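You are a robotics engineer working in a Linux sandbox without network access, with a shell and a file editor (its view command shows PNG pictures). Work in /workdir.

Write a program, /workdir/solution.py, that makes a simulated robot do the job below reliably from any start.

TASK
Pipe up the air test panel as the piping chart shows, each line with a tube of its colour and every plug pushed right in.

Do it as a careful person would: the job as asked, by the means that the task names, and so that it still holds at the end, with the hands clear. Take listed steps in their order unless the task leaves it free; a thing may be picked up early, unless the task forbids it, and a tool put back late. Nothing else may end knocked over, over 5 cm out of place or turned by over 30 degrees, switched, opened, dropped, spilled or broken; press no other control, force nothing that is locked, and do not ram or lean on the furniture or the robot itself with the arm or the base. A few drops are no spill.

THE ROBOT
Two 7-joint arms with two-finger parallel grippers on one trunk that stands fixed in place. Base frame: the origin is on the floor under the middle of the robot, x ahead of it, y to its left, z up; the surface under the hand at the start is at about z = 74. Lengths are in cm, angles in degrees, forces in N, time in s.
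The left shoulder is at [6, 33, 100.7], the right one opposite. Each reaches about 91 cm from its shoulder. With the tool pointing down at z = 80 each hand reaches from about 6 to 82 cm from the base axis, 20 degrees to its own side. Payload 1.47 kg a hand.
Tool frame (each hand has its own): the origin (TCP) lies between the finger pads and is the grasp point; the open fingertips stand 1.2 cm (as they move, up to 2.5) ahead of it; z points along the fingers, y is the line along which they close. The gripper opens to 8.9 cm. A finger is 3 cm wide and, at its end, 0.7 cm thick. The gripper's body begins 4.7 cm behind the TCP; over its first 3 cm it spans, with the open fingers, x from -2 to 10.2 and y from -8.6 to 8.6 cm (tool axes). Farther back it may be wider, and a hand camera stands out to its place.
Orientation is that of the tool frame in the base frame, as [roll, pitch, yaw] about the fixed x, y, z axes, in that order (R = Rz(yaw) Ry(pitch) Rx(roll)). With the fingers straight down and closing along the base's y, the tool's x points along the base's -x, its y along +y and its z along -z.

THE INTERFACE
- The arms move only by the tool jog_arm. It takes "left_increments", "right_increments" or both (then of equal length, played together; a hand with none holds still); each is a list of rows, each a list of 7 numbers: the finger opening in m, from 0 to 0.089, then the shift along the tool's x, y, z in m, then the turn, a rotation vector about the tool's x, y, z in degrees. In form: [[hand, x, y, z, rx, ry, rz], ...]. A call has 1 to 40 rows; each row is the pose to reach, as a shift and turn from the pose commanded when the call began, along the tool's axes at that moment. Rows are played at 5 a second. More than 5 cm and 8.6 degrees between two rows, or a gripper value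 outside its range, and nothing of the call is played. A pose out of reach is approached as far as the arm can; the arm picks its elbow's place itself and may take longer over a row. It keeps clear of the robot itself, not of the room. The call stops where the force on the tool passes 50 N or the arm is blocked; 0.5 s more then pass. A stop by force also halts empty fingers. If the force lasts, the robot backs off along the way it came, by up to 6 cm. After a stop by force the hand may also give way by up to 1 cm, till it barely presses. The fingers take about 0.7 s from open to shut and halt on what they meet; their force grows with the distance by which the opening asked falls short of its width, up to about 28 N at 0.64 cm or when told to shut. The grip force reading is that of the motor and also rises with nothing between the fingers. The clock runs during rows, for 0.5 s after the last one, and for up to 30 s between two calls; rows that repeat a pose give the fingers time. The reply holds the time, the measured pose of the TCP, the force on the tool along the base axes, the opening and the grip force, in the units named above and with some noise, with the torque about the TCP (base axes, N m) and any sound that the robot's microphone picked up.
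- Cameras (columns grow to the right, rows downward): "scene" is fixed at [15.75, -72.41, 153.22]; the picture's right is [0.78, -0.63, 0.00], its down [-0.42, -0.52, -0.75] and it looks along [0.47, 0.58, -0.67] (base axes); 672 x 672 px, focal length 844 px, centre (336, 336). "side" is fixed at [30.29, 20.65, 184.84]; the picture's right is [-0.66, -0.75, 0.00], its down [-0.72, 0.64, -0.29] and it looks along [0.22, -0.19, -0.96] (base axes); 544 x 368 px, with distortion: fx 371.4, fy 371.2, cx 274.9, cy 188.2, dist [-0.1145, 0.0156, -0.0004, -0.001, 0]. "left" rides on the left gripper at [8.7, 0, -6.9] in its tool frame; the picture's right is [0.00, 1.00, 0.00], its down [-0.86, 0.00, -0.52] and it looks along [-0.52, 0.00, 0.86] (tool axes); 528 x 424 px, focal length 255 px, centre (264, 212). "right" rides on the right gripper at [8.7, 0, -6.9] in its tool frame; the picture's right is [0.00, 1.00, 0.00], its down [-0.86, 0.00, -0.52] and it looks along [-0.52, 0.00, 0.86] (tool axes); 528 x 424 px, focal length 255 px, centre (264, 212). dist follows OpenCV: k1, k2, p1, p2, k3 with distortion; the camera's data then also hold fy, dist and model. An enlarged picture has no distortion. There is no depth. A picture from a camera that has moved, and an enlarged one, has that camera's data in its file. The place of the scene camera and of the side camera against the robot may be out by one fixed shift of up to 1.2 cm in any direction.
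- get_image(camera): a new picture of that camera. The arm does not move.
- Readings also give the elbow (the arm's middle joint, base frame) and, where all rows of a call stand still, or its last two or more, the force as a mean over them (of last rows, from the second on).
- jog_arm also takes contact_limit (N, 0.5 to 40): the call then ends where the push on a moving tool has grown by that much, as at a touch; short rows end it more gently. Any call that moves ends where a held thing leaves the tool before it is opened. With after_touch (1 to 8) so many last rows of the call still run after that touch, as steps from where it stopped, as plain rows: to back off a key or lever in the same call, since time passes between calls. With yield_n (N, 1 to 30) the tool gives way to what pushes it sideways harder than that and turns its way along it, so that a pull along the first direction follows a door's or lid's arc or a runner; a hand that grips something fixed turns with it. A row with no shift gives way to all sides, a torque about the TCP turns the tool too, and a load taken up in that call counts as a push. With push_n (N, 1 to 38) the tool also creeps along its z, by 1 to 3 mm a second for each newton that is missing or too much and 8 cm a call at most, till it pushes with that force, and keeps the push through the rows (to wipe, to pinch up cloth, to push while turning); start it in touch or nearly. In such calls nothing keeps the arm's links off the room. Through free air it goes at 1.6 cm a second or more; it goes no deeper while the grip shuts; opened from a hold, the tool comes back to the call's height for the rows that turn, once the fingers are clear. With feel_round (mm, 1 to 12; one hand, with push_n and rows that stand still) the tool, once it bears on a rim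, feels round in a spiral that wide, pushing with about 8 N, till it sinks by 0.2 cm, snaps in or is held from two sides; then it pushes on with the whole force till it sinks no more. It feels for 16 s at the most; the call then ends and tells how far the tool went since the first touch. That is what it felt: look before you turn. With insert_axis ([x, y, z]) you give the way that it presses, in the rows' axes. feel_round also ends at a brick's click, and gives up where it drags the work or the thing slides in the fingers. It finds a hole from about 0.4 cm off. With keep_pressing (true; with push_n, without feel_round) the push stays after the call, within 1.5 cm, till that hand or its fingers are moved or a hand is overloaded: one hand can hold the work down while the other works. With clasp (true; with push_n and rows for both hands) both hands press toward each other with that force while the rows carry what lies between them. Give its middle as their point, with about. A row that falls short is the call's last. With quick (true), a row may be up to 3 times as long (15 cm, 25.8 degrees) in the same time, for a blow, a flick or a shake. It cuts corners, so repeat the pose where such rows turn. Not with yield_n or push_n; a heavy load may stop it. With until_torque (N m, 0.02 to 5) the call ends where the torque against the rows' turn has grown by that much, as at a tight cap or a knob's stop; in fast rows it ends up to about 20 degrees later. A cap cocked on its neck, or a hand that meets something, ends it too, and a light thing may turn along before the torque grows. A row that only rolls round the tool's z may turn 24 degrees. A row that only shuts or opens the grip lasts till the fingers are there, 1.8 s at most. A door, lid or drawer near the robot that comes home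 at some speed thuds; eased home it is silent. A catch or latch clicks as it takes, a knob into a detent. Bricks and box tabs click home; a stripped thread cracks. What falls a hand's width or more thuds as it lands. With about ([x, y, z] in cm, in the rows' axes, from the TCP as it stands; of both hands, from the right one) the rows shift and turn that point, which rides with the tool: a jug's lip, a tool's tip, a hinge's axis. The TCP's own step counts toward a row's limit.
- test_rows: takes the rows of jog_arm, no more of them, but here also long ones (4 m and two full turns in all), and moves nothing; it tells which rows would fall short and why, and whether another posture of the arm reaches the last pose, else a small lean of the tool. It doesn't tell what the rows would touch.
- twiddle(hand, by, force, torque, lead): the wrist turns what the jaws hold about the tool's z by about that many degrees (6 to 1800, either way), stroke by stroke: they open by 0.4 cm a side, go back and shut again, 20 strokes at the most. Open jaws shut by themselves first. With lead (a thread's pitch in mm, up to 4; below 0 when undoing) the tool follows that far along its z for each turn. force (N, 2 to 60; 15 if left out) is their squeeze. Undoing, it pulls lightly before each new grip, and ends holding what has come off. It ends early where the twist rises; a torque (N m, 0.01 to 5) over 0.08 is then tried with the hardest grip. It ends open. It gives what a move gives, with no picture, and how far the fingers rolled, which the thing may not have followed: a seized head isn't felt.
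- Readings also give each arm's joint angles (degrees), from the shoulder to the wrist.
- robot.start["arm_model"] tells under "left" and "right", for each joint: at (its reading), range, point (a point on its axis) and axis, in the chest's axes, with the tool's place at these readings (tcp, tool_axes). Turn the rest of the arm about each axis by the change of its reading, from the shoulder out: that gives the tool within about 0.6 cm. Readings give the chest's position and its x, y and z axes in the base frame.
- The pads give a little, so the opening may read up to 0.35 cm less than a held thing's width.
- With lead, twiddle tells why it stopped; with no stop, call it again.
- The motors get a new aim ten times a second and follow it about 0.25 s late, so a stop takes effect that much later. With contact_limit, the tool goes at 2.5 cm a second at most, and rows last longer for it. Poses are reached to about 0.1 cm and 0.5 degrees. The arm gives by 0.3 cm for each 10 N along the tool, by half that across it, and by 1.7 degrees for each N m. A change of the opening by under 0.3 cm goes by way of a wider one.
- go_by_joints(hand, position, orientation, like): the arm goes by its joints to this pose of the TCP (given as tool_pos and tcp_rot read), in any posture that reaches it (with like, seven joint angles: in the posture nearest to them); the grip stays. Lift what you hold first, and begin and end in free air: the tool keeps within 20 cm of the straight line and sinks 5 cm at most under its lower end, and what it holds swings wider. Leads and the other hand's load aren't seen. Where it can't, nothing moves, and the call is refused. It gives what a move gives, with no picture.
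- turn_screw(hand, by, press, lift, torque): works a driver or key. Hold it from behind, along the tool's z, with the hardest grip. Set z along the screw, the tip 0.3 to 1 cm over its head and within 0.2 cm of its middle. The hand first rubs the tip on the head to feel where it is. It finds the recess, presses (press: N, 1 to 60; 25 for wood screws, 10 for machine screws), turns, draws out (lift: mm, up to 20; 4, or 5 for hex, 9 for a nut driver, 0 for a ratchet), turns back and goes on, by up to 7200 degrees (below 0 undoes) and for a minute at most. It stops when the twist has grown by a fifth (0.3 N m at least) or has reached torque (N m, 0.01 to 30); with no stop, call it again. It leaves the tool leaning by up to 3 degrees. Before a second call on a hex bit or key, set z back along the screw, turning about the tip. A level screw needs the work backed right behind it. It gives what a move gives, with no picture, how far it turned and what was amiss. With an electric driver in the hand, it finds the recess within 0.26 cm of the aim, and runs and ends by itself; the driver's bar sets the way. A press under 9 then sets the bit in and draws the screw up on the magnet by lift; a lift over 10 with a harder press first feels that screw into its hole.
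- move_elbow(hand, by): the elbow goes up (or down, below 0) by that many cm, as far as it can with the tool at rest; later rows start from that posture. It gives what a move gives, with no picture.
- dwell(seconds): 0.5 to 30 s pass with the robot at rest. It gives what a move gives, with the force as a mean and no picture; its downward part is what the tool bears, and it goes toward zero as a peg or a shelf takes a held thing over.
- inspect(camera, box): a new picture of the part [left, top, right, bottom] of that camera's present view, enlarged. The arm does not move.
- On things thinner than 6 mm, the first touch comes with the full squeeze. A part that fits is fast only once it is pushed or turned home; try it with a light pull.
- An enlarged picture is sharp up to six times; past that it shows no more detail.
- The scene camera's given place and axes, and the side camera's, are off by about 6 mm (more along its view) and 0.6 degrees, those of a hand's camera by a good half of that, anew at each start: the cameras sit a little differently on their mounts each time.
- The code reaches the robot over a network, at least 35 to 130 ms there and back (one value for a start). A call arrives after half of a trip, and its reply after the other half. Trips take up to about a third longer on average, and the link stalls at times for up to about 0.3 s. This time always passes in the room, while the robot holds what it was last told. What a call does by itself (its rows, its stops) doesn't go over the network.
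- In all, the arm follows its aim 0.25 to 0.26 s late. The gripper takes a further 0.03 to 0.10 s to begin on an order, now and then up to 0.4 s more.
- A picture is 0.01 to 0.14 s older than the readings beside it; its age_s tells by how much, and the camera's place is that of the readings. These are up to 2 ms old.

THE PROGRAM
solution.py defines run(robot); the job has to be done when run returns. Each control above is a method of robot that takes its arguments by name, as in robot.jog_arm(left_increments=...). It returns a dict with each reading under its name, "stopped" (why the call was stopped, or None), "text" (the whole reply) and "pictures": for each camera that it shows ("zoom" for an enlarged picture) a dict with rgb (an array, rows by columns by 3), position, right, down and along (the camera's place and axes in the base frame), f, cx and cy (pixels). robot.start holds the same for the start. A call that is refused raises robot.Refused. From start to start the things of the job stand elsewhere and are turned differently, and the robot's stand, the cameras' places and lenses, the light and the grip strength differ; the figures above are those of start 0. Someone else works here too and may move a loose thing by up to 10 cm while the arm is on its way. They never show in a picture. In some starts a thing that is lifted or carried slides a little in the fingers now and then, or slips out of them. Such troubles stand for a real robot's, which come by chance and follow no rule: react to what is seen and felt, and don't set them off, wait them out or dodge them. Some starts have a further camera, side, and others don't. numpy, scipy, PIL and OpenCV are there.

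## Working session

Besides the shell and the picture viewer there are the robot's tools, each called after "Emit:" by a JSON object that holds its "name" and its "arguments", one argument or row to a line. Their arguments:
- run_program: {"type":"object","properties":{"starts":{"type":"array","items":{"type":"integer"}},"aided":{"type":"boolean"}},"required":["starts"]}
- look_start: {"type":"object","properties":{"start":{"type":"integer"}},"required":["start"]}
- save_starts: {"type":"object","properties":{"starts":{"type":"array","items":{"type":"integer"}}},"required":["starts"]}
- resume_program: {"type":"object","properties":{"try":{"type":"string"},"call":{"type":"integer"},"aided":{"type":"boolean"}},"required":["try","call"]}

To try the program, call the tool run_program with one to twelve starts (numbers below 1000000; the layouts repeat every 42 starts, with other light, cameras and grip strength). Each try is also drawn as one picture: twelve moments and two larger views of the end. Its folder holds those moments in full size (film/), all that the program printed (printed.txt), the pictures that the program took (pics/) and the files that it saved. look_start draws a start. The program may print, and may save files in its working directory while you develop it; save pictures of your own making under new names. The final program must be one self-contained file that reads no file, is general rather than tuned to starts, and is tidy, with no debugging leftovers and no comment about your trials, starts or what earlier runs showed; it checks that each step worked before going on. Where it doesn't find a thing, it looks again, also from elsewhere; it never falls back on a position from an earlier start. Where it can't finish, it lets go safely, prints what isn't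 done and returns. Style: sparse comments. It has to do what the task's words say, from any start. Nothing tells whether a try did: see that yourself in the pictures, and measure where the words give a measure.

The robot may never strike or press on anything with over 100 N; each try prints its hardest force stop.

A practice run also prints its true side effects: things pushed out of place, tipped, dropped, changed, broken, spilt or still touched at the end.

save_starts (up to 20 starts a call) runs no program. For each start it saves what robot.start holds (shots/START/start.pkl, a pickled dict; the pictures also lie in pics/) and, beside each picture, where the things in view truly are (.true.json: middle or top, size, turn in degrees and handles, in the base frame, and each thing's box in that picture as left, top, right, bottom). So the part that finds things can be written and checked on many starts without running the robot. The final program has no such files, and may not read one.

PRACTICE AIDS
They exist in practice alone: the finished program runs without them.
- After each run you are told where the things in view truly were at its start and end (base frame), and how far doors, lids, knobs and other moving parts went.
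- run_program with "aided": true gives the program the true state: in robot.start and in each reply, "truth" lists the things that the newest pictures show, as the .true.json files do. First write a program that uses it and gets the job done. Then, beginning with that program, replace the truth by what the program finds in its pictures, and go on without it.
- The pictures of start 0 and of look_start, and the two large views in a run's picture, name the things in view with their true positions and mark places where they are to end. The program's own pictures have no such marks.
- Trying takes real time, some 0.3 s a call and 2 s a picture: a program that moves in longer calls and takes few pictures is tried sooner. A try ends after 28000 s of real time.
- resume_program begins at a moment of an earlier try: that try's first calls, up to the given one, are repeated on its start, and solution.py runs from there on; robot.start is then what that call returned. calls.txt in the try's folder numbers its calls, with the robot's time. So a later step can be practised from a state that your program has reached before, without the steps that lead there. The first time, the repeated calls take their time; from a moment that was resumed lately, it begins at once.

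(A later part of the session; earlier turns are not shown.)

View /tmp/a.png

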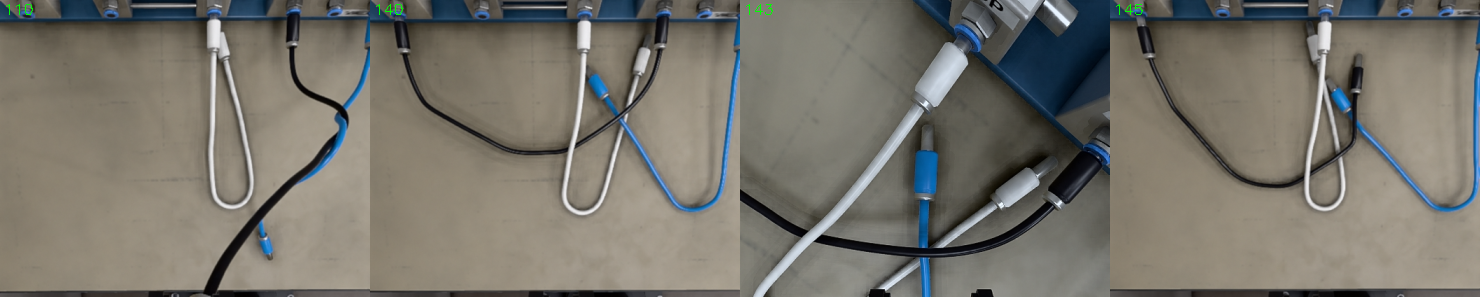

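```bash
cd /workdir && ./mk && wc -l src/*.py && cat src/a_base.py
```

```text
  272 src/a_base.py
  162 src/b_panel.py
  231 src/c_sight.py
  100 src/d_grip.py
  263 src/e_job.py
 1028 total
"""Pipes up the air test panel. Lengths are in cm, angles in degrees, forces in N."""
from itertools import product

import cv2
import numpy as np
from scipy.optimize import least_squares
from scipy.spatial.transform import Rotation
import pickle, time, traceback  #DBG
np.set_printoptions(precision=2, suppress=True, linewidth=200, legacy='1.25')  #DBG
LOG = []  #DBG
def log(*a):  #DBG
    if LOG: print(*a, file=LOG[0], flush=True)  #DBG

# The piping chart, and the ports by their distance to the right of the regulator's.
CHART = (
    ("black", "REGULATOR OUT", "VALVE IN"),
    ("white", "PRESS UP", "VALVE A"),
    ("blue", "PRESS DOWN", "VALVE B"),
    ("white", "VALVE C", "GATE OPEN"),
    ("blue", "VALVE D", "GATE SHUT"),
    ("red", "VALVE E", "EJECTOR AIR"),
    ("yellow", "CUP", "EJECTOR VAC"),
)
PORTS = {
    "REGULATOR OUT": 0.0, "PRESS DOWN": 9.0, "PRESS UP": 20.0, "VALVE IN": 28.5, "VALVE A": 32.9,
    "VALVE B": 37.3, "VALVE C": 41.7, "VALVE D": 46.1, "VALVE E": 50.5, "CUP": 57.0,
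    "GATE SHUT": 63.0, "GATE OPEN": 70.0, "EJECTOR VAC": 76.0, "EJECTOR AIR": 80.5,
}
COLOURS = ("black", "white", "blue", "red", "yellow")
TABLE_Z, TABLE_DEPTH = 74.0, 33.0
PORT_HEIGHT = 4.8

# A plug along its axis, from its middle: collar, coloured sleeve, metal stem.
REAR, SLEEVE_REAR, SLEEVE_FRONT, TIP = -2.3, -1.9, 0.7, 2.3
SLEEVE_R, STEM_R, TUBE_R = 0.7, 0.4, 0.3
TUBE_LENGTH = 39.5
RADII = {"sleeve": SLEEVE_R, "stem": STEM_R, "tube": TUBE_R}

FINGER_REACH, FINGER_HALF_WIDTH, FINGER_THICK, WIDE_OPEN = 2.5, 1.5, 0.7, 8.9
CAMERA_PLACE = np.array([8.7, 0.0, -6.9])
CAMERA_AXES = np.array([[0, 1, 0], [-0.856, 0, -0.517], [-0.517, 0, 0.856]]).T
CLEAR_BOX = (121, 10, 407, 240)  # the part of a hand camera's view that the fingers leave free
TILT, MOST_YAW = 15.0, 125.0
UP = np.array([0.0, 0.0, 1.0])


class Stuck(Exception):
    """The job cannot go on."""


# ---------------------------------------------------------------- geometry

def vec(*values):
    return np.array(values, float)


def norm(v):
    return np.linalg.norm(v, axis=-1)


def unit(v):
    return v / (norm(v)[..., None] + 1e-12)


def ramp(x, low, high):
    return np.clip((x - low) / (high - low), 0, 1)


def wrap(angle):
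    return (angle + 180) % 360 - 180


def mesh(*ranges):
    return np.stack(np.meshgrid(*ranges, indexing="ij"), -1).astype(float)


def disc(radius):
    return cv2.getStructuringElement(cv2.MORPH_ELLIPSE, (2 * int(radius) + 1,) * 2)


def direction(yaw, pitch=0.0):
    yaw, pitch = np.broadcast_arrays(np.radians(yaw), np.radians(pitch))
    return np.stack([np.cos(yaw) * np.cos(pitch), np.sin(yaw) * np.cos(pitch), np.sin(pitch)], -1)


def bearing(v):
    return np.degrees(np.arctan2(v[1], v[0]))


def euler(order, angles):
    return Rotation.from_euler(order, angles, degrees=True).as_matrix()


def turn_of(matrix):
    return Rotation.from_matrix(matrix).as_rotvec(degrees=True)


def turned(rotvec):
    return Rotation.from_rotvec(rotvec, degrees=True).as_matrix()


def heading_axes(yaw, pitch=0.0):
    """Columns: ahead, left and up of something that points this way."""
    return euler("yz", [-pitch, yaw])


def attitude(yaw=0.0, tilt=TILT, roll=0.0):
    """Fingers down and leaning ahead by tilt; at roll 0 the camera is on the leading side."""
    return heading_axes(yaw, tilt) @ np.diag([1.0, -1, -1]) @ euler("z", roll)


def sample(image, pixels, outside=0.0):
    pixels = np.asarray(pixels, np.float32) - 0.5
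    shape = pixels.shape[:-1]
    flat = pixels.reshape(-1, 2)
    grid = np.resize(flat, (-(-len(flat) // 256), 256, 2))
    out = cv2.remap(image, grid[..., 0], grid[..., 1], cv2.INTER_LINEAR,
                    borderMode=cv2.BORDER_CONSTANT, borderValue=(outside,) * 4)
    return out.reshape(-1, *image.shape[2:])[:len(flat)].reshape(shape + image.shape[2:])


class View:
    """A picture with its camera; mount is the camera's offset from where it is said to be."""

    def __init__(self, picture, mount=np.zeros(6)):
        self.rgb = picture["rgb"]
        self.f = picture["f"]
        self.centre = vec(picture["cx"], picture["cy"])
        self.said = (np.array(picture["position"], float),
                     np.array([picture[k] for k in ("right", "down", "along")], float).T)
        self.remount(mount)

    def remount(self, mount):
        place, axes = self.said
        self.place = place + axes @ mount[:3]
        self.axes = axes @ turned(mount[3:])

    def depth(self, points):
        return (points - self.place) @ self.axes[:, 2]

    def project(self, points):
        local = (np.asarray(points) - self.place) @ self.axes
        return self.centre + self.f * local[..., :2] / np.maximum(local[..., 2:], 0.1)

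    def shows(self, points, margin=0):
        pixels = self.project(points)
        return ((pixels > margin) & (pixels < vec(*self.rgb.shape[1::-1]) - margin)).all(-1)

    def on_level(self, pixels, z):
        """Where the rays through these pixels meet a level plane."""
        rays = (pixels - self.centre) / self.f @ self.axes[:, :2].T + self.axes[:, 2]
        return self.place + rays * (z - self.place[2]) / np.minimum(rays[..., 2:], -0.01)


# ---------------------------------------------------------------- arms

class Hand:
    ELBOW_OUT = 42.0

    def __init__(self, robot, side):
        self.robot, self.side = robot, side
        self.sign = 1 if side == "left" else -1
        self.shoulder = vec(6, 33 * self.sign, 100.7)
        self.mount = np.zeros(6)
        self.read(robot.start)
        self.rebase()
        self.opening = min(self.gap, WIDE_OPEN)

    def read(self, reply):
        side = self.side
        self.pos = vec(*reply[side + "_tool_pos"])
        self.rot = euler("xyz", reply[side + "_tcp_rot"])
        self.gap = reply[side + "_finger_gap"]
        self.force = vec(*reply.get(side + "_mean force", reply[side + "_contact_force"]))
        self.elbow = vec(*reply[side + "_elbow"])
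        self.stopped = reply["stopped"]
        self.heard = str(reply.get("heard", ""))
        self.reply = reply  #DBG
        extra = {k: str(v)[:160] for k, v in reply.items() if v is not None and not k.startswith(('left_', 'right_', 'chest', 'left joints', 'right joints', 'stopped in', 'text', 'pictures', 'clock', 'truth', 'arm_model', 'stops so', 'hardest'))}  #DBG
        log('    .', reply['clock'], side[0], self.pos, reply[side + '_tcp_rot'], 'F', self.force, 'gap', self.gap, 'el', self.elbow[1], np.round(reply[side + '_joint angles']).astype(int), ('EXTRA ' + str(extra)) if extra else '')  #DBG

    def rebase(self):
        self.aim_pos, self.aim_rot = self.pos.copy(), self.rot.copy()

    def follow(self, poses, opening=None, step=3.0, hold=0, free=True, **options):
        """Jogs through (position, rotation) poses; False if the arm was stopped on the way."""
        if opening is not None:
            self.opening = opening
        path, (pos, rot) = [], (self.aim_pos, self.aim_rot)
        for to_pos, to_rot in poses:
            turn = turn_of(to_rot @ rot.T)
            count = int(max(norm(to_pos - pos) / step, norm(turn) / 7.5)) + 1
            path += [(pos + (to_pos - pos) * k / count, turned(turn * k / count) @ rot)
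                     for k in range(1, count + 1)]
            pos, rot = to_pos, to_rot
        path += path[-1:] * hold
        for first in range(0, len(path), 40):
            part = path[first:first + 40]
            rows = [[self.opening / 100, *((p - self.aim_pos) @ self.aim_rot / 100),
                     *turn_of(self.aim_rot.T @ r)] for p, r in part]
            options[self.side + "_increments"] = np.array(rows).tolist()
            self.read(self.robot.jog_arm(**options))
            self.aim_pos, self.aim_rot = part[-1]
            short = (norm(self.pos - self.aim_pos) > 0.5
                     or norm(turn_of(self.rot.T @ self.aim_rot)) > 1.5)
            if self.stopped or (free and short):
                self.rebase()
            if self.stopped:
                return False
        return True

    def move(self, pos=None, rot=None, **options):
        pose = (self.aim_pos if pos is None else pos, self.aim_rot if rot is None else rot)
        return self.follow([pose], **options)

    def tuck_elbow(self):
        if self.elbow[1] * self.sign > self.ELBOW_OUT:
            try:
                self.read(self.robot.move_elbow(hand=self.side, by=15))
            except self.robot.Refused as e:
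                log('elbow refused', e)  #DBG
                pass

    def wrist(self, pos, rot):
        return pos - 24.7 * rot[:, 2] - self.shoulder

    def stretch(self, pos, rot):
        """The share of the arm's reach that this pose takes."""
        return norm(self.wrist(pos, rot)) / 69.5

    def travel(self, pos, rot):
        """An empty hand's long move through free air, ending with the elbow upright."""
        swing = bearing(self.wrist(pos, rot))
        like = [-self.sign * swing, 10, 0, 125, 0, 35, self.sign * wrap(bearing(rot[:, 0]) - swing)]
        try:
            self.read(self.robot.go_by_joints(
                hand=self.side, position=pos.tolist(), like=[float(a) for a in like],
                orientation=Rotation.from_matrix(rot).as_euler("xyz", degrees=True).tolist()))
            self.rebase()
        except self.robot.Refused as e:
            log('travel refused', pos, e)  #DBG
            start_pos, start_rot = self.aim_pos, self.aim_rot
            turn = turn_of(rot @ start_rot.T)
            count = int(max(norm(pos - start_pos) / 10, norm(turn) / 20)) + 1
            for share in np.arange(1, count + 1) / count:
                if not self.move(start_pos + (pos - start_pos) * share, turned(turn * share) @ start_rot):
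                    break
                self.tuck_elbow()
        return norm(self.pos - pos) < 1 and norm(turn_of(self.rot.T @ rot)) < 3

    def camera_pose(self, place, rot):
        """The tool pose that puts the camera at this place."""
        return place - rot @ CAMERA_PLACE, rot

    def picture(self, box=None):
        if box is None:
            reply = self.robot.get_image(camera=self.side)
        else:
            reply = self.robot.inspect(camera=self.side, box=[int(round(b)) for b in box])
        view = View(next(iter(reply["pictures"].values())), self.mount)
        view.gap = self.gap
        Hand.count = getattr(Hand, 'count', 0) + 1; view.n = Hand.count; view.truth = reply.get('truth')  #DBG
        if LOG: pickle.dump(dict(n=view.n, side=self.side, mount=self.mount, gap=self.gap, pos=self.pos, rot=self.rot, truth=view.truth, tag=traceback.extract_stack()[-4:-1].__repr__()), LOG[1]); LOG[1].flush()  #DBG
        return view

    def look_at(self, point, zoom):
        local = ((point - self.pos) @ self.rot - CAMERA_PLACE) @ CAMERA_AXES - self.mount[:3]
        half = vec(264, 212)
        middle = np.clip(half + 255 * local[:2] / local[2], half / zoom, 2 * half - half / zoom)
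        return self.picture([*(middle - half / zoom), *(middle + half / zoom)])
```

```bash
cd /workdir && cat src/b_panel.py src/c_sight.py
```

```text
# ---------------------------------------------------------------- the panel

class Panel:
    """The row of ports: the first one's mouth, and the way in."""

    def __init__(self, origin, yaw=0.0):
        self.origin, self.yaw = np.array(origin, float), yaw
        self.axes = heading_axes(yaw)
        self.inward = self.axes[:, 0]
        self.table = self.origin[2] - PORT_HEIGHT

    def port(self, name):
        return self.origin - PORTS[name] * self.axes[:, 1]

    def local(self, points):
        x, y, z = np.moveaxis((points - self.origin) @ self.axes, -1, 0)
        return -y, -x, z + PORT_HEIGHT

    def before(self, along, back, height):
        """A point by its distance along the row, in front of it, and over the table."""
        return self.origin + np.stack(np.broadcast_arrays(-back, -along, height - PORT_HEIGHT), -1) @ self.axes.T

    def on_table(self, points):
        along, back, _ = self.local(points)
        return (along > -19) & (along < 100) & (back > -0.4) & (back < TABLE_DEPTH)


def upright_circle(count):
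    angles = np.arange(count) * 2 * np.pi / count
    return np.stack([0 * angles, np.cos(angles), np.sin(angles)], -1)


def blueness(view):
    rgb = view.rgb.astype(np.float32)
    return np.maximum(rgb[..., 2] - 0.5 * (rgb[..., 0] + rgb[..., 1]), 0)


def ring_likeness(view, blue, points):
    circle = upright_circle(10)
    ring, hole, around = (sample(blue, view.project(points[..., None, :] + r * circle))
                          for r in (0.6, 0.15, 1.25))
    return np.sort(ring, -1)[..., :7].mean(-1) - 0.4 * hole.mean(-1) - 0.8 * around.mean(-1)


def find_row(views):
    """The panel whose ports best explain the blue rings in these views, or None."""
    cell = 0.25
    xs, ys = np.arange(45, 90, cell), np.arange(-75, 70, cell)
    grid = np.stack(np.meshgrid(xs, ys, [TABLE_Z + PORT_HEIGHT], indexing="ij"), -1)[:, :, 0]
    rings = np.max([ring_likeness(view, blueness(view), grid) for view in views], 0)
    rings = cv2.dilate(np.clip(rings, 0, 40).astype(np.float32), np.ones((5, 3), np.uint8))
    rings = cv2.GaussianBlur(rings, (0, 0), 1)
    best, found = 0, None
    for yaw in np.arange(-12, 12.1, 0.5):
        shifts = np.outer(list(PORTS.values()), heading_axes(yaw)[:2, 1]) / cell
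        each = np.array([cv2.warpAffine(rings, np.float32([[1, 0, dy], [0, 1, dx]]), rings.shape[::-1])
                         for dx, dy in shifts])
        total = np.sqrt(each).sum(0)
        i, j = np.unravel_index(total.argmax(), total.shape)
        if total[i, j] > best and (each[:, i, j] > 4).sum() >= 10:
            best, found = total[i, j], Panel(grid[i, j], yaw)
            keep = each[:, i, j]  #DBG
    if found: log('row', found.origin, found.yaw, keep.round())  #DBG
    return found


def measure_ring(view, guess, search=1.2):
    """The pixel of the middle of the port's hole near guess, or None."""
    if not view.shows(guess, 20):
        return None
    steps = np.arange(-search, search + 0.01, 0.08)
    tried = guess + np.stack(np.meshgrid([0], steps, steps), -1).reshape(-1, 3)
    likeness = ring_likeness(view, blueness(view), tried)
    if likeness.max() < 10:
        return None
    middle = tried[likeness.argmax()]
    light = view.rgb.astype(np.float32) @ np.float32([0.2, 0.5, 0.3])
    circle, radii = upright_circle(32), np.arange(0.2, 0.665, 0.01)
    terms = np.c_[np.ones(32), circle[:, 1:], circle[:, 1] ** 2 - 0.5, circle[:, 1] * circle[:, 2]]
    for _ in range(3):
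        spokes = sample(light, view.project(middle + circle[:, None] * radii[:, None]))
        level = (np.median(spokes[:, :8]) + np.median(spokes[:, -14:].max(1))) / 2
        cross = (spokes > level).argmax(1)
        good = np.flatnonzero(cross)
        if len(good) < 26:
            return None
        after, before = spokes[good, cross[good]], spokes[good, cross[good] - 1]
        edge = radii[cross[good]] - 0.01 * (after - level) / (after - before)
        fit = np.linalg.lstsq(terms[good], edge, rcond=None)[0]
        middle = middle + vec(0, fit[1], fit[2])
    if np.std(terms[good] @ fit - edge) > 0.022 or not 0.39 < fit[0] < 0.5:
        return None
    return view.project(middle)


def adjust(panel, hands, sightings):
    """Fits the panel's place and both cameras' mounts to (hand, view, ports, pixels) sightings."""
    start = np.r_[np.zeros(12), panel.origin[:2], TABLE_Z + PORT_HEIGHT, panel.yaw]
    spread = np.r_[[0.3] * 12, 3, 3, 0.05, 3]

    def misses(x):
        trial, out = Panel(x[12:15], x[15]), []
        for hand, view, names, pixels in sightings:
            view.remount(x[:12].reshape(2, 6)[hands.index(hand)])
            ports = np.array([trial.port(name) for name in names])
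            out.append((view.project(ports) - pixels) * view.depth(ports)[:, None] / view.f)
        return np.concatenate(out).ravel()

    x = least_squares(lambda x: np.r_[misses(x) / 0.025, (x - start) / spread], start, loss="soft_l1").x
    for hand, mount in zip(hands, x[:12].reshape(2, 6)):
        hand.mount = mount
    log('adjust', x[12:].round(3).tolist(), x[:12], 'rms', np.std(misses(x)).round(4), 'max', np.abs(misses(x)).max().round(3), [len(s[2]) for s in sightings])  #DBG
    return Panel(x[12:15], x[15]), np.median(np.abs(misses(x)))


def locate_panel(hands):
    """Finds the ports, and calibrates the hand cameras on them while the hands turn round."""
    panel = None
    for x, y, z, tilt in ((44, 19, 100, 15), (42, 25, 95, 25), (48, 16, 104, 5)):
        for hand in hands:
            hand.move(vec(x, hand.sign * y - 4, z), attitude(0, tilt, 180), opening=WIDE_OPEN)
            hand.tuck_elbow()
        panel = find_row([hand.picture([left, 60, left + 280, 285]) for hand in hands for left in (0, 248)])
        if panel:
            break
    else:
        raise Stuck("the panel was not found")

    sightings = []

    def sight(hand, along, zoom):
        view = hand.look_at(panel.before(along, 0, PORT_HEIGHT), zoom)
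        seen = {name: measure_ring(view, panel.port(name)) for name in PORTS}
        seen = {name: pixel for name, pixel in seen.items() if pixel is not None}
        if seen:
            sightings.append((hand, view, list(seen), np.array(list(seen.values()))))

    def sight_from(stations, roll):
        for hand in hands:
            for outward, back, height, tilt, zoom in stations:
                along = 24 - outward if hand.sign > 0 else 58 + outward
                pose = hand.camera_pose(panel.before(along, back, height), attitude(panel.yaw, tilt, roll))
                if norm(turn_of(hand.rot.T @ pose[1])) > 90:
                    hand.travel(vec(min(pose[0][0], 50), pose[0][1] + 6 * hand.sign, panel.table + 24),
                                attitude())
                hand.move(*pose, hold=2)
                sight(hand, along, zoom)
                hand.tuck_elbow()

    sight_from(((0, 19, 15, 25, 1.5), (0, 15, 25, 0, 1.7)), 180)
    for stations in (((0, 11, 22, 45, 1.5), (12, 11, 19, 50, 1.4)),
                     ((6, 13, 22, 50, 1.5), (16, 12, 23, 45, 1.6))):
        sight_from(stations, 0)
        if sightings:
            panel, miss = adjust(panel, hands, sightings)
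            if miss < 0.03 and all(sum(s[0] is hand and len(s[2]) > 1 for s in sightings) >= 4 for hand in hands):
                return panel
    if len(sightings) < 5:
        raise Stuck("the ports could not be measured")
    return panel


# ---------------------------------------------------------------- tubes and plugs

def colour_maps(view, panel):
    """How much each pixel looks like each tube colour, judged against the bare table round it."""
    size = view.rgb.shape[1::-1]
    rgb = cv2.GaussianBlur(view.rgb.astype(np.float32), (0, 0), 0.7) + 6
    small = np.log(cv2.resize(rgb, None, fx=0.25, fy=0.25, interpolation=cv2.INTER_AREA))
    spots = view.on_level(4 * mesh(range(small.shape[0]), range(small.shape[1]))[..., ::-1] + 2, panel.table)
    on_table = panel.on_table(spots)
    if not on_table.any():
        return np.zeros(rgb.shape[:2] + (len(COLOURS) + 1,), np.float32)
    shades = small[on_table]
    usual = np.median(shades[shades.mean(1) > np.percentile(shades.mean(1), 70) - 0.6], 0)
    scale = view.f / (view.place[2] - panel.table)
    table = usual
    for darker, lighter in ((0.5, 0.3), (0.25, 0.2), (0.15, 0.12)):
        off = small - table
        bare = (on_table & (np.ptp(off, axis=-1) < 0.09) & (off.mean(-1) > -darker)
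                & (off.mean(-1) < lighter)).astype(np.float32)
        table = ((cv2.GaussianBlur(small * bare[..., None], (0, 0), 0.6 * scale) + 0.003 * usual)
                 / (cv2.GaussianBlur(bare, (0, 0), 0.6 * scale)[..., None] + 0.003))
    r, g, b = np.moveaxis(rgb / np.exp(cv2.resize(table, size)), -1, 0)
    blue = ramp(b - r, 0.3, 0.6) * ramp(b / r, 1.4, 1.8)
    redder = r * b / g ** 2
    red = ramp(r - g, 0.25, 0.55) * ramp(redder, 1.05, 1.35)
    yellow = ramp((r + g) / 2 - b, 0.18, 0.42) * ramp(g - b, 0.06, 0.15) * ramp(redder, 1.35, 1.05)
    plain = 1 - np.maximum(blue, np.maximum(red, yellow))
    white = ramp(b * b / r, 1.25, 1.65) * ramp(r, 0.8, 1.0) * plain
    # Unlike a shadow, black plastic has none of the table's tint.
    untinted = ramp(g - 6 * np.clip(b - g, -1, 0.15 * g), 0.65, 0.3) * ramp(b - r, 0.3, 0.2)
    black = ramp(g, 0.95, 0.45) * untinted
    black = np.minimum(cv2.morphologyEx(black, cv2.MORPH_CLOSE, disc(0.3 * scale)), untinted)
    plain *= cv2.resize(on_table.astype(np.float32), size)
    black, metal = (cv2.morphologyEx(image * plain, cv2.MORPH_OPEN, disc(0.16 * scale))
                    for image in (black, untinted))
    return np.stack([black, white, blue, red, yellow, metal], -1).astype(np.float32)


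class Plug:
    def __init__(self, colour, middle, yaw, pitch=0.0, port=None):
        self.colour, self.middle, self.yaw, self.pitch = colour, middle, wrap(yaw), pitch
        self.axes = heading_axes(yaw, pitch)
        self.port = port
        self.likeness = 1.0
        self.mate, self.tube, self.winding = None, None, 0.0

    def point(self, ahead, left=0.0):
        return self.middle + self.axes @ vec(ahead, left, 0)

    def overlaps(self, other):
        ahead, aside, _ = (other.point(-0.6) - self.point(-0.6)) @ self.axes
        return abs(ahead) < 1.8 and abs(aside) < 1.0

    def __repr__(self):  #DBG
        return f'<{self.colour} {self.port or self.middle} y{self.yaw:.1f} p{self.pitch:.1f} L{self.likeness:.2f}>'  #DBG


def plug_surface(view, middles, yaws, pitches, spots):
    """For each pose, the points seen at these (ahead, across) spots on and beside a plug."""
    axis = direction(yaws, pitches)
    across = unit(np.cross(axis, middles - view.place))
    ahead, aside = spots.reshape(-1, 2).T
    radius = np.interp(ahead, [REAR - 0.4, REAR - 0.1, SLEEVE_FRONT + 0.4, SLEEVE_FRONT + 0.7],
                       [TUBE_R, SLEEVE_R, SLEEVE_R, STEM_R])
    local = np.stack([ahead, aside, np.sqrt(np.maximum(radius ** 2 - aside ** 2, 0))], -1)
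    points = middles[:, None] + local @ np.stack([axis, across, np.cross(axis, across)], 1)
    return points.reshape((len(middles),) + spots.shape[:-1] + (3,))


def plug_likeness(view, colour, middles, yaws, pitches):
    """About 1 where a plug lies in plain view, and 0.5 or less where there is none."""
    own = view.maps[colour]

    def seen(image, ahead, across):
        return sample(image, view.project(plug_surface(view, middles, yaws, pitches, mesh(ahead, across))))

    def share(image, ahead, across):
        return seen(image, ahead, across).mean((1, 2))

    along = np.linspace(SLEEVE_REAR + 0.2, SLEEVE_FRONT - 0.2, 6)
    allowed = np.maximum(own, 0.6 * view.covers[colour])
    tube = seen(allowed, [-2.8, -3.3, -3.9, -4.5], [-0.2, 0, 0.2]).max(2).mean(1)
    return (share(allowed, along, [-0.5, -0.3, 0, 0.3, 0.5])
            - 0.4 * share(own, along, [-0.95, 0.95])
            - 0.2 * share(own, [1.1, 1.5], [-0.6, 0.6])
            - 0.15 * share(own, [-2.1], [-0.45, 0, 0.45])
            - 0.15 * share(own, [-2.6, -3.0], [-0.6, 0.6])
            - 0.15 * share(own, [2.7, 3.1], [-0.15, 0.15])
            - (0.1 if colour == "white" else 0.4) * share(own, [1.2, 1.6, 2.0], [-0.2, 0, 0.2])
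            - 0.3 * (1 - tube))


def fit_plug(views, plug):
    """Fits the sleeve's outline; with two views its height and pitch are found too."""
    spots = mesh(np.arange(-2.25, 1.1, 0.1), np.arange(-1.05, 1.1, 0.1)).reshape(-1, 2)
    inside = np.min([spots[:, 0] - SLEEVE_REAR, SLEEVE_FRONT - spots[:, 0], SLEEVE_R - abs(spots[:, 1])], 0)
    weights = inside * np.exp(-(inside / 0.22) ** 2)
    weights /= np.where(weights > 0, weights[weights > 0].sum(), -weights[weights < 0].sum())
    steps = vec(0.15, 0.15, 0.3, 4, 4)
    moves = mesh(*[(0, -1, 1) if len(views) > 1 or k in (0, 1, 3) else (0,) for k in range(5)]).reshape(-1, 5)
    ray = plug.middle - views[0].place
    pose = np.r_[plug.middle, plug.yaw, plug.pitch]
    images = [np.maximum(view.maps[plug.colour], 0.4 * view.covers[plug.colour]) for view in views]
    for _ in range(25):
        tried = pose + moves * steps
        tried[:, :2] += np.outer(moves[:, 2] * steps[2], ray[:2] / ray[2])
        fits = sum(sample(image, view.project(plug_surface(view, tried[:, :3], *tried[:, 3:].T, spots)))
                   for view, image in zip(views, images)) @ weights
        pose = tried[fits.argmax()]
        if fits.argmax() == 0:
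            steps = steps / 2.5
            if steps[0] < 0.02:
                break
    fitted = Plug(plug.colour, pose[:3], *pose[3:])
    fitted.likeness = max(plug_likeness(view, plug.colour, pose[None, :3], pose[3:4], pose[4:])[0]
                          for view in views)
    return fitted


class Sight:
    """What some views show of the table in front of the panel."""

    def __init__(self, views, panel):
        self.views, self.panel = views, panel
        for view in views:
            maps = colour_maps(view, panel)
            view.maps = {colour: maps[..., k].copy() for k, colour in enumerate(COLOURS)}
            view.covers = {colour: np.max([view.maps[other] for other in COLOURS[2:] if other != colour], 0)
                           for colour in COLOURS}
            view.maps["any"] = maps.max(-1)

    def best_view(self, points):
        """For each point, the number of the view that shows it from most nearly above, or -1."""
        away = np.array([np.where(view.shows(points, 2), norm((points - view.place)[..., :2]), np.inf)
                         for view in self.views])
        return np.where(np.isfinite(away.min(0)), away.argmin(0), -1)

    def share(self, colour, points, unseen=0.0):
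        best, out = self.best_view(points), np.full(points.shape[:-1], unseen, np.float32)
        for k, view in enumerate(self.views):
            if (best == k).any():
                out[best == k] = sample(view.maps[colour], view.project(points[best == k]))
        return out

    def plugs(self, colour):
        """The loose plugs of this colour, likeliest first."""
        panel = self.panel
        grid = panel.before(*mesh(np.arange(-19, 100, 0.2), np.arange(0, TABLE_DEPTH + 2, 0.2)).T, SLEEVE_R)
        core = cv2.filter2D(self.share(colour, grid), -1, disc(3) / disc(3).sum())
        spots = []
        while core.max() > 0.5 and len(spots) < 90:
            row, column = np.unravel_index(core.argmax(), core.shape)
            spots.append(grid[row, column])
            cv2.circle(core, (int(column), int(row)), 4, 0, -1)
        tried = mesh([-0.35, 0, 0.35], [-0.35, 0, 0.35], [0], np.arange(0, 360, 12)).reshape(-1, 4)
        yaws = tried[:, 3]
        offsets = tried[:, :3] - direction(yaws) * (SLEEVE_REAR + SLEEVE_FRONT) / 2
        guesses = []
        for spot in spots:
            view = self.views[self.best_view(spot)]
            likeness = plug_likeness(view, colour, spot + offsets, yaws, 0 * yaws)
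            k = likeness.argmax()
            guesses.append((likeness[k], view, Plug(colour, spot + offsets[k], yaws[k])))
        found = []
        for likeness, view, guess in sorted(guesses, key=lambda g: -g[0])[:24]:
            if likeness > 0.3 and not any(guess.overlaps(other) and other.likeness > 0.75 for other in found):
                found.append(fit_plug([view], guess))
        kept = []
        for plug in sorted(found, key=lambda p: -p.likeness):
            if (plug.likeness > 0.4 and panel.local(plug.point(TIP))[1] > -1
                    and not any(plug.overlaps(other) for other in kept)):
                kept.append(plug)
        return kept

    def tube_end(self, plug):
        """Where the tube is seen to leave a plug, laid on the table."""
        view = self.views[self.best_view(plug.middle)]
        return view.on_level(view.project(plug.point(REAR - 0.2)), self.panel.table + TUBE_R)

    def trace(self, plug, others):
        """Follows the plug's tube: its first stretch, and a (cost, points, winding) to each other plug."""
        step, bends = 0.7, vec(0, -5, 5, -12, 12, -20, 20, -30, 30)
        ends = [self.tube_end(other) for other in others]
        paths, yaws, costs = self.tube_end(plug)[None, None], vec(plug.yaw + 180), vec(0)
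        routes, stretch = [(np.inf, None, 0)] * len(others), None
        for length in np.arange(step, TUBE_LENGTH * 1.25, step):
            parents = np.repeat(np.arange(len(yaws)), len(bends))
            costs = (costs[:, None] + (bends / 60) ** 2).ravel()
            yaws = (yaws[:, None] + bends).ravel()
            points = paths[parents, -1] + step * direction(yaws)
            hidden = np.maximum(self.share("any", points, 0.8), 0.7 * ~self.panel.on_table(points))
            costs += ramp(self.share(plug.colour, points), 0.8, 0.1) * (1 - 0.7 * hidden)
            order = np.argsort(costs)
            cells = np.round(np.c_[points[order, :2] / 0.25, yaws[order] / 8]) @ vec(1e6, 1e3, 1)
            keep = order[np.sort(np.unique(cells, return_index=True)[1])][:250]
            paths = np.concatenate([paths[parents[keep]], points[keep, None]], 1)
            yaws, costs = yaws[keep], costs[keep]
            if length < 14:
                stretch = paths[0]
            for k, (other, end) in enumerate(zip(others, ends)):
                total = (costs + (norm(paths[:, -1] - end) / 0.8) ** 2 + (wrap(yaws - other.yaw) / 40) ** 2
                         + ((length - TUBE_LENGTH) / 4) ** 2)
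                if total.min() < routes[k][0]:
                    routes[k] = total.min(), paths[total.argmin()], yaws[total.argmin()] - plug.yaw - 180
        return stretch, routes

    def pair_up(self, plugs, tubes):
        """Tells each plug its tube and, where that is sure, the plug at the other end."""
        links = {}
        for plug in plugs:
            others = [other for other in plugs if other is not plug]
            plug.tube, routes = self.trace(plug, others)
            for other, (cost, _, winding) in zip(others, routes):
                if cost < links.get((plug, other), (np.inf,))[0]:
                    links[plug, other], links[other, plug] = (cost, winding), (cost, -winding)

        def split(pair):
            return [pair, tuple(plug for plug in plugs if plug not in pair)]

        def cost(pair):
            return sum(min(links.get(part, (20,))[0], 20) for part in split(pair))

        sure = [pair for pair in links if tubes == 1 or links[pair][0] < 15]
        log('   links', plugs[0].colour if plugs else '', [round(float(links[a, b][0]), 1) for i, a in enumerate(plugs) for b in plugs[i + 1:]])  #DBG
        for pair in split(min(sure, key=cost)) if sure else []:
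            if len(pair) == 2:
                for plug, other in (pair, pair[::-1]):
                    plug.mate = other
                    plug.winding = links[plug, other][1] * (links[plug, other][0] < 15)
```

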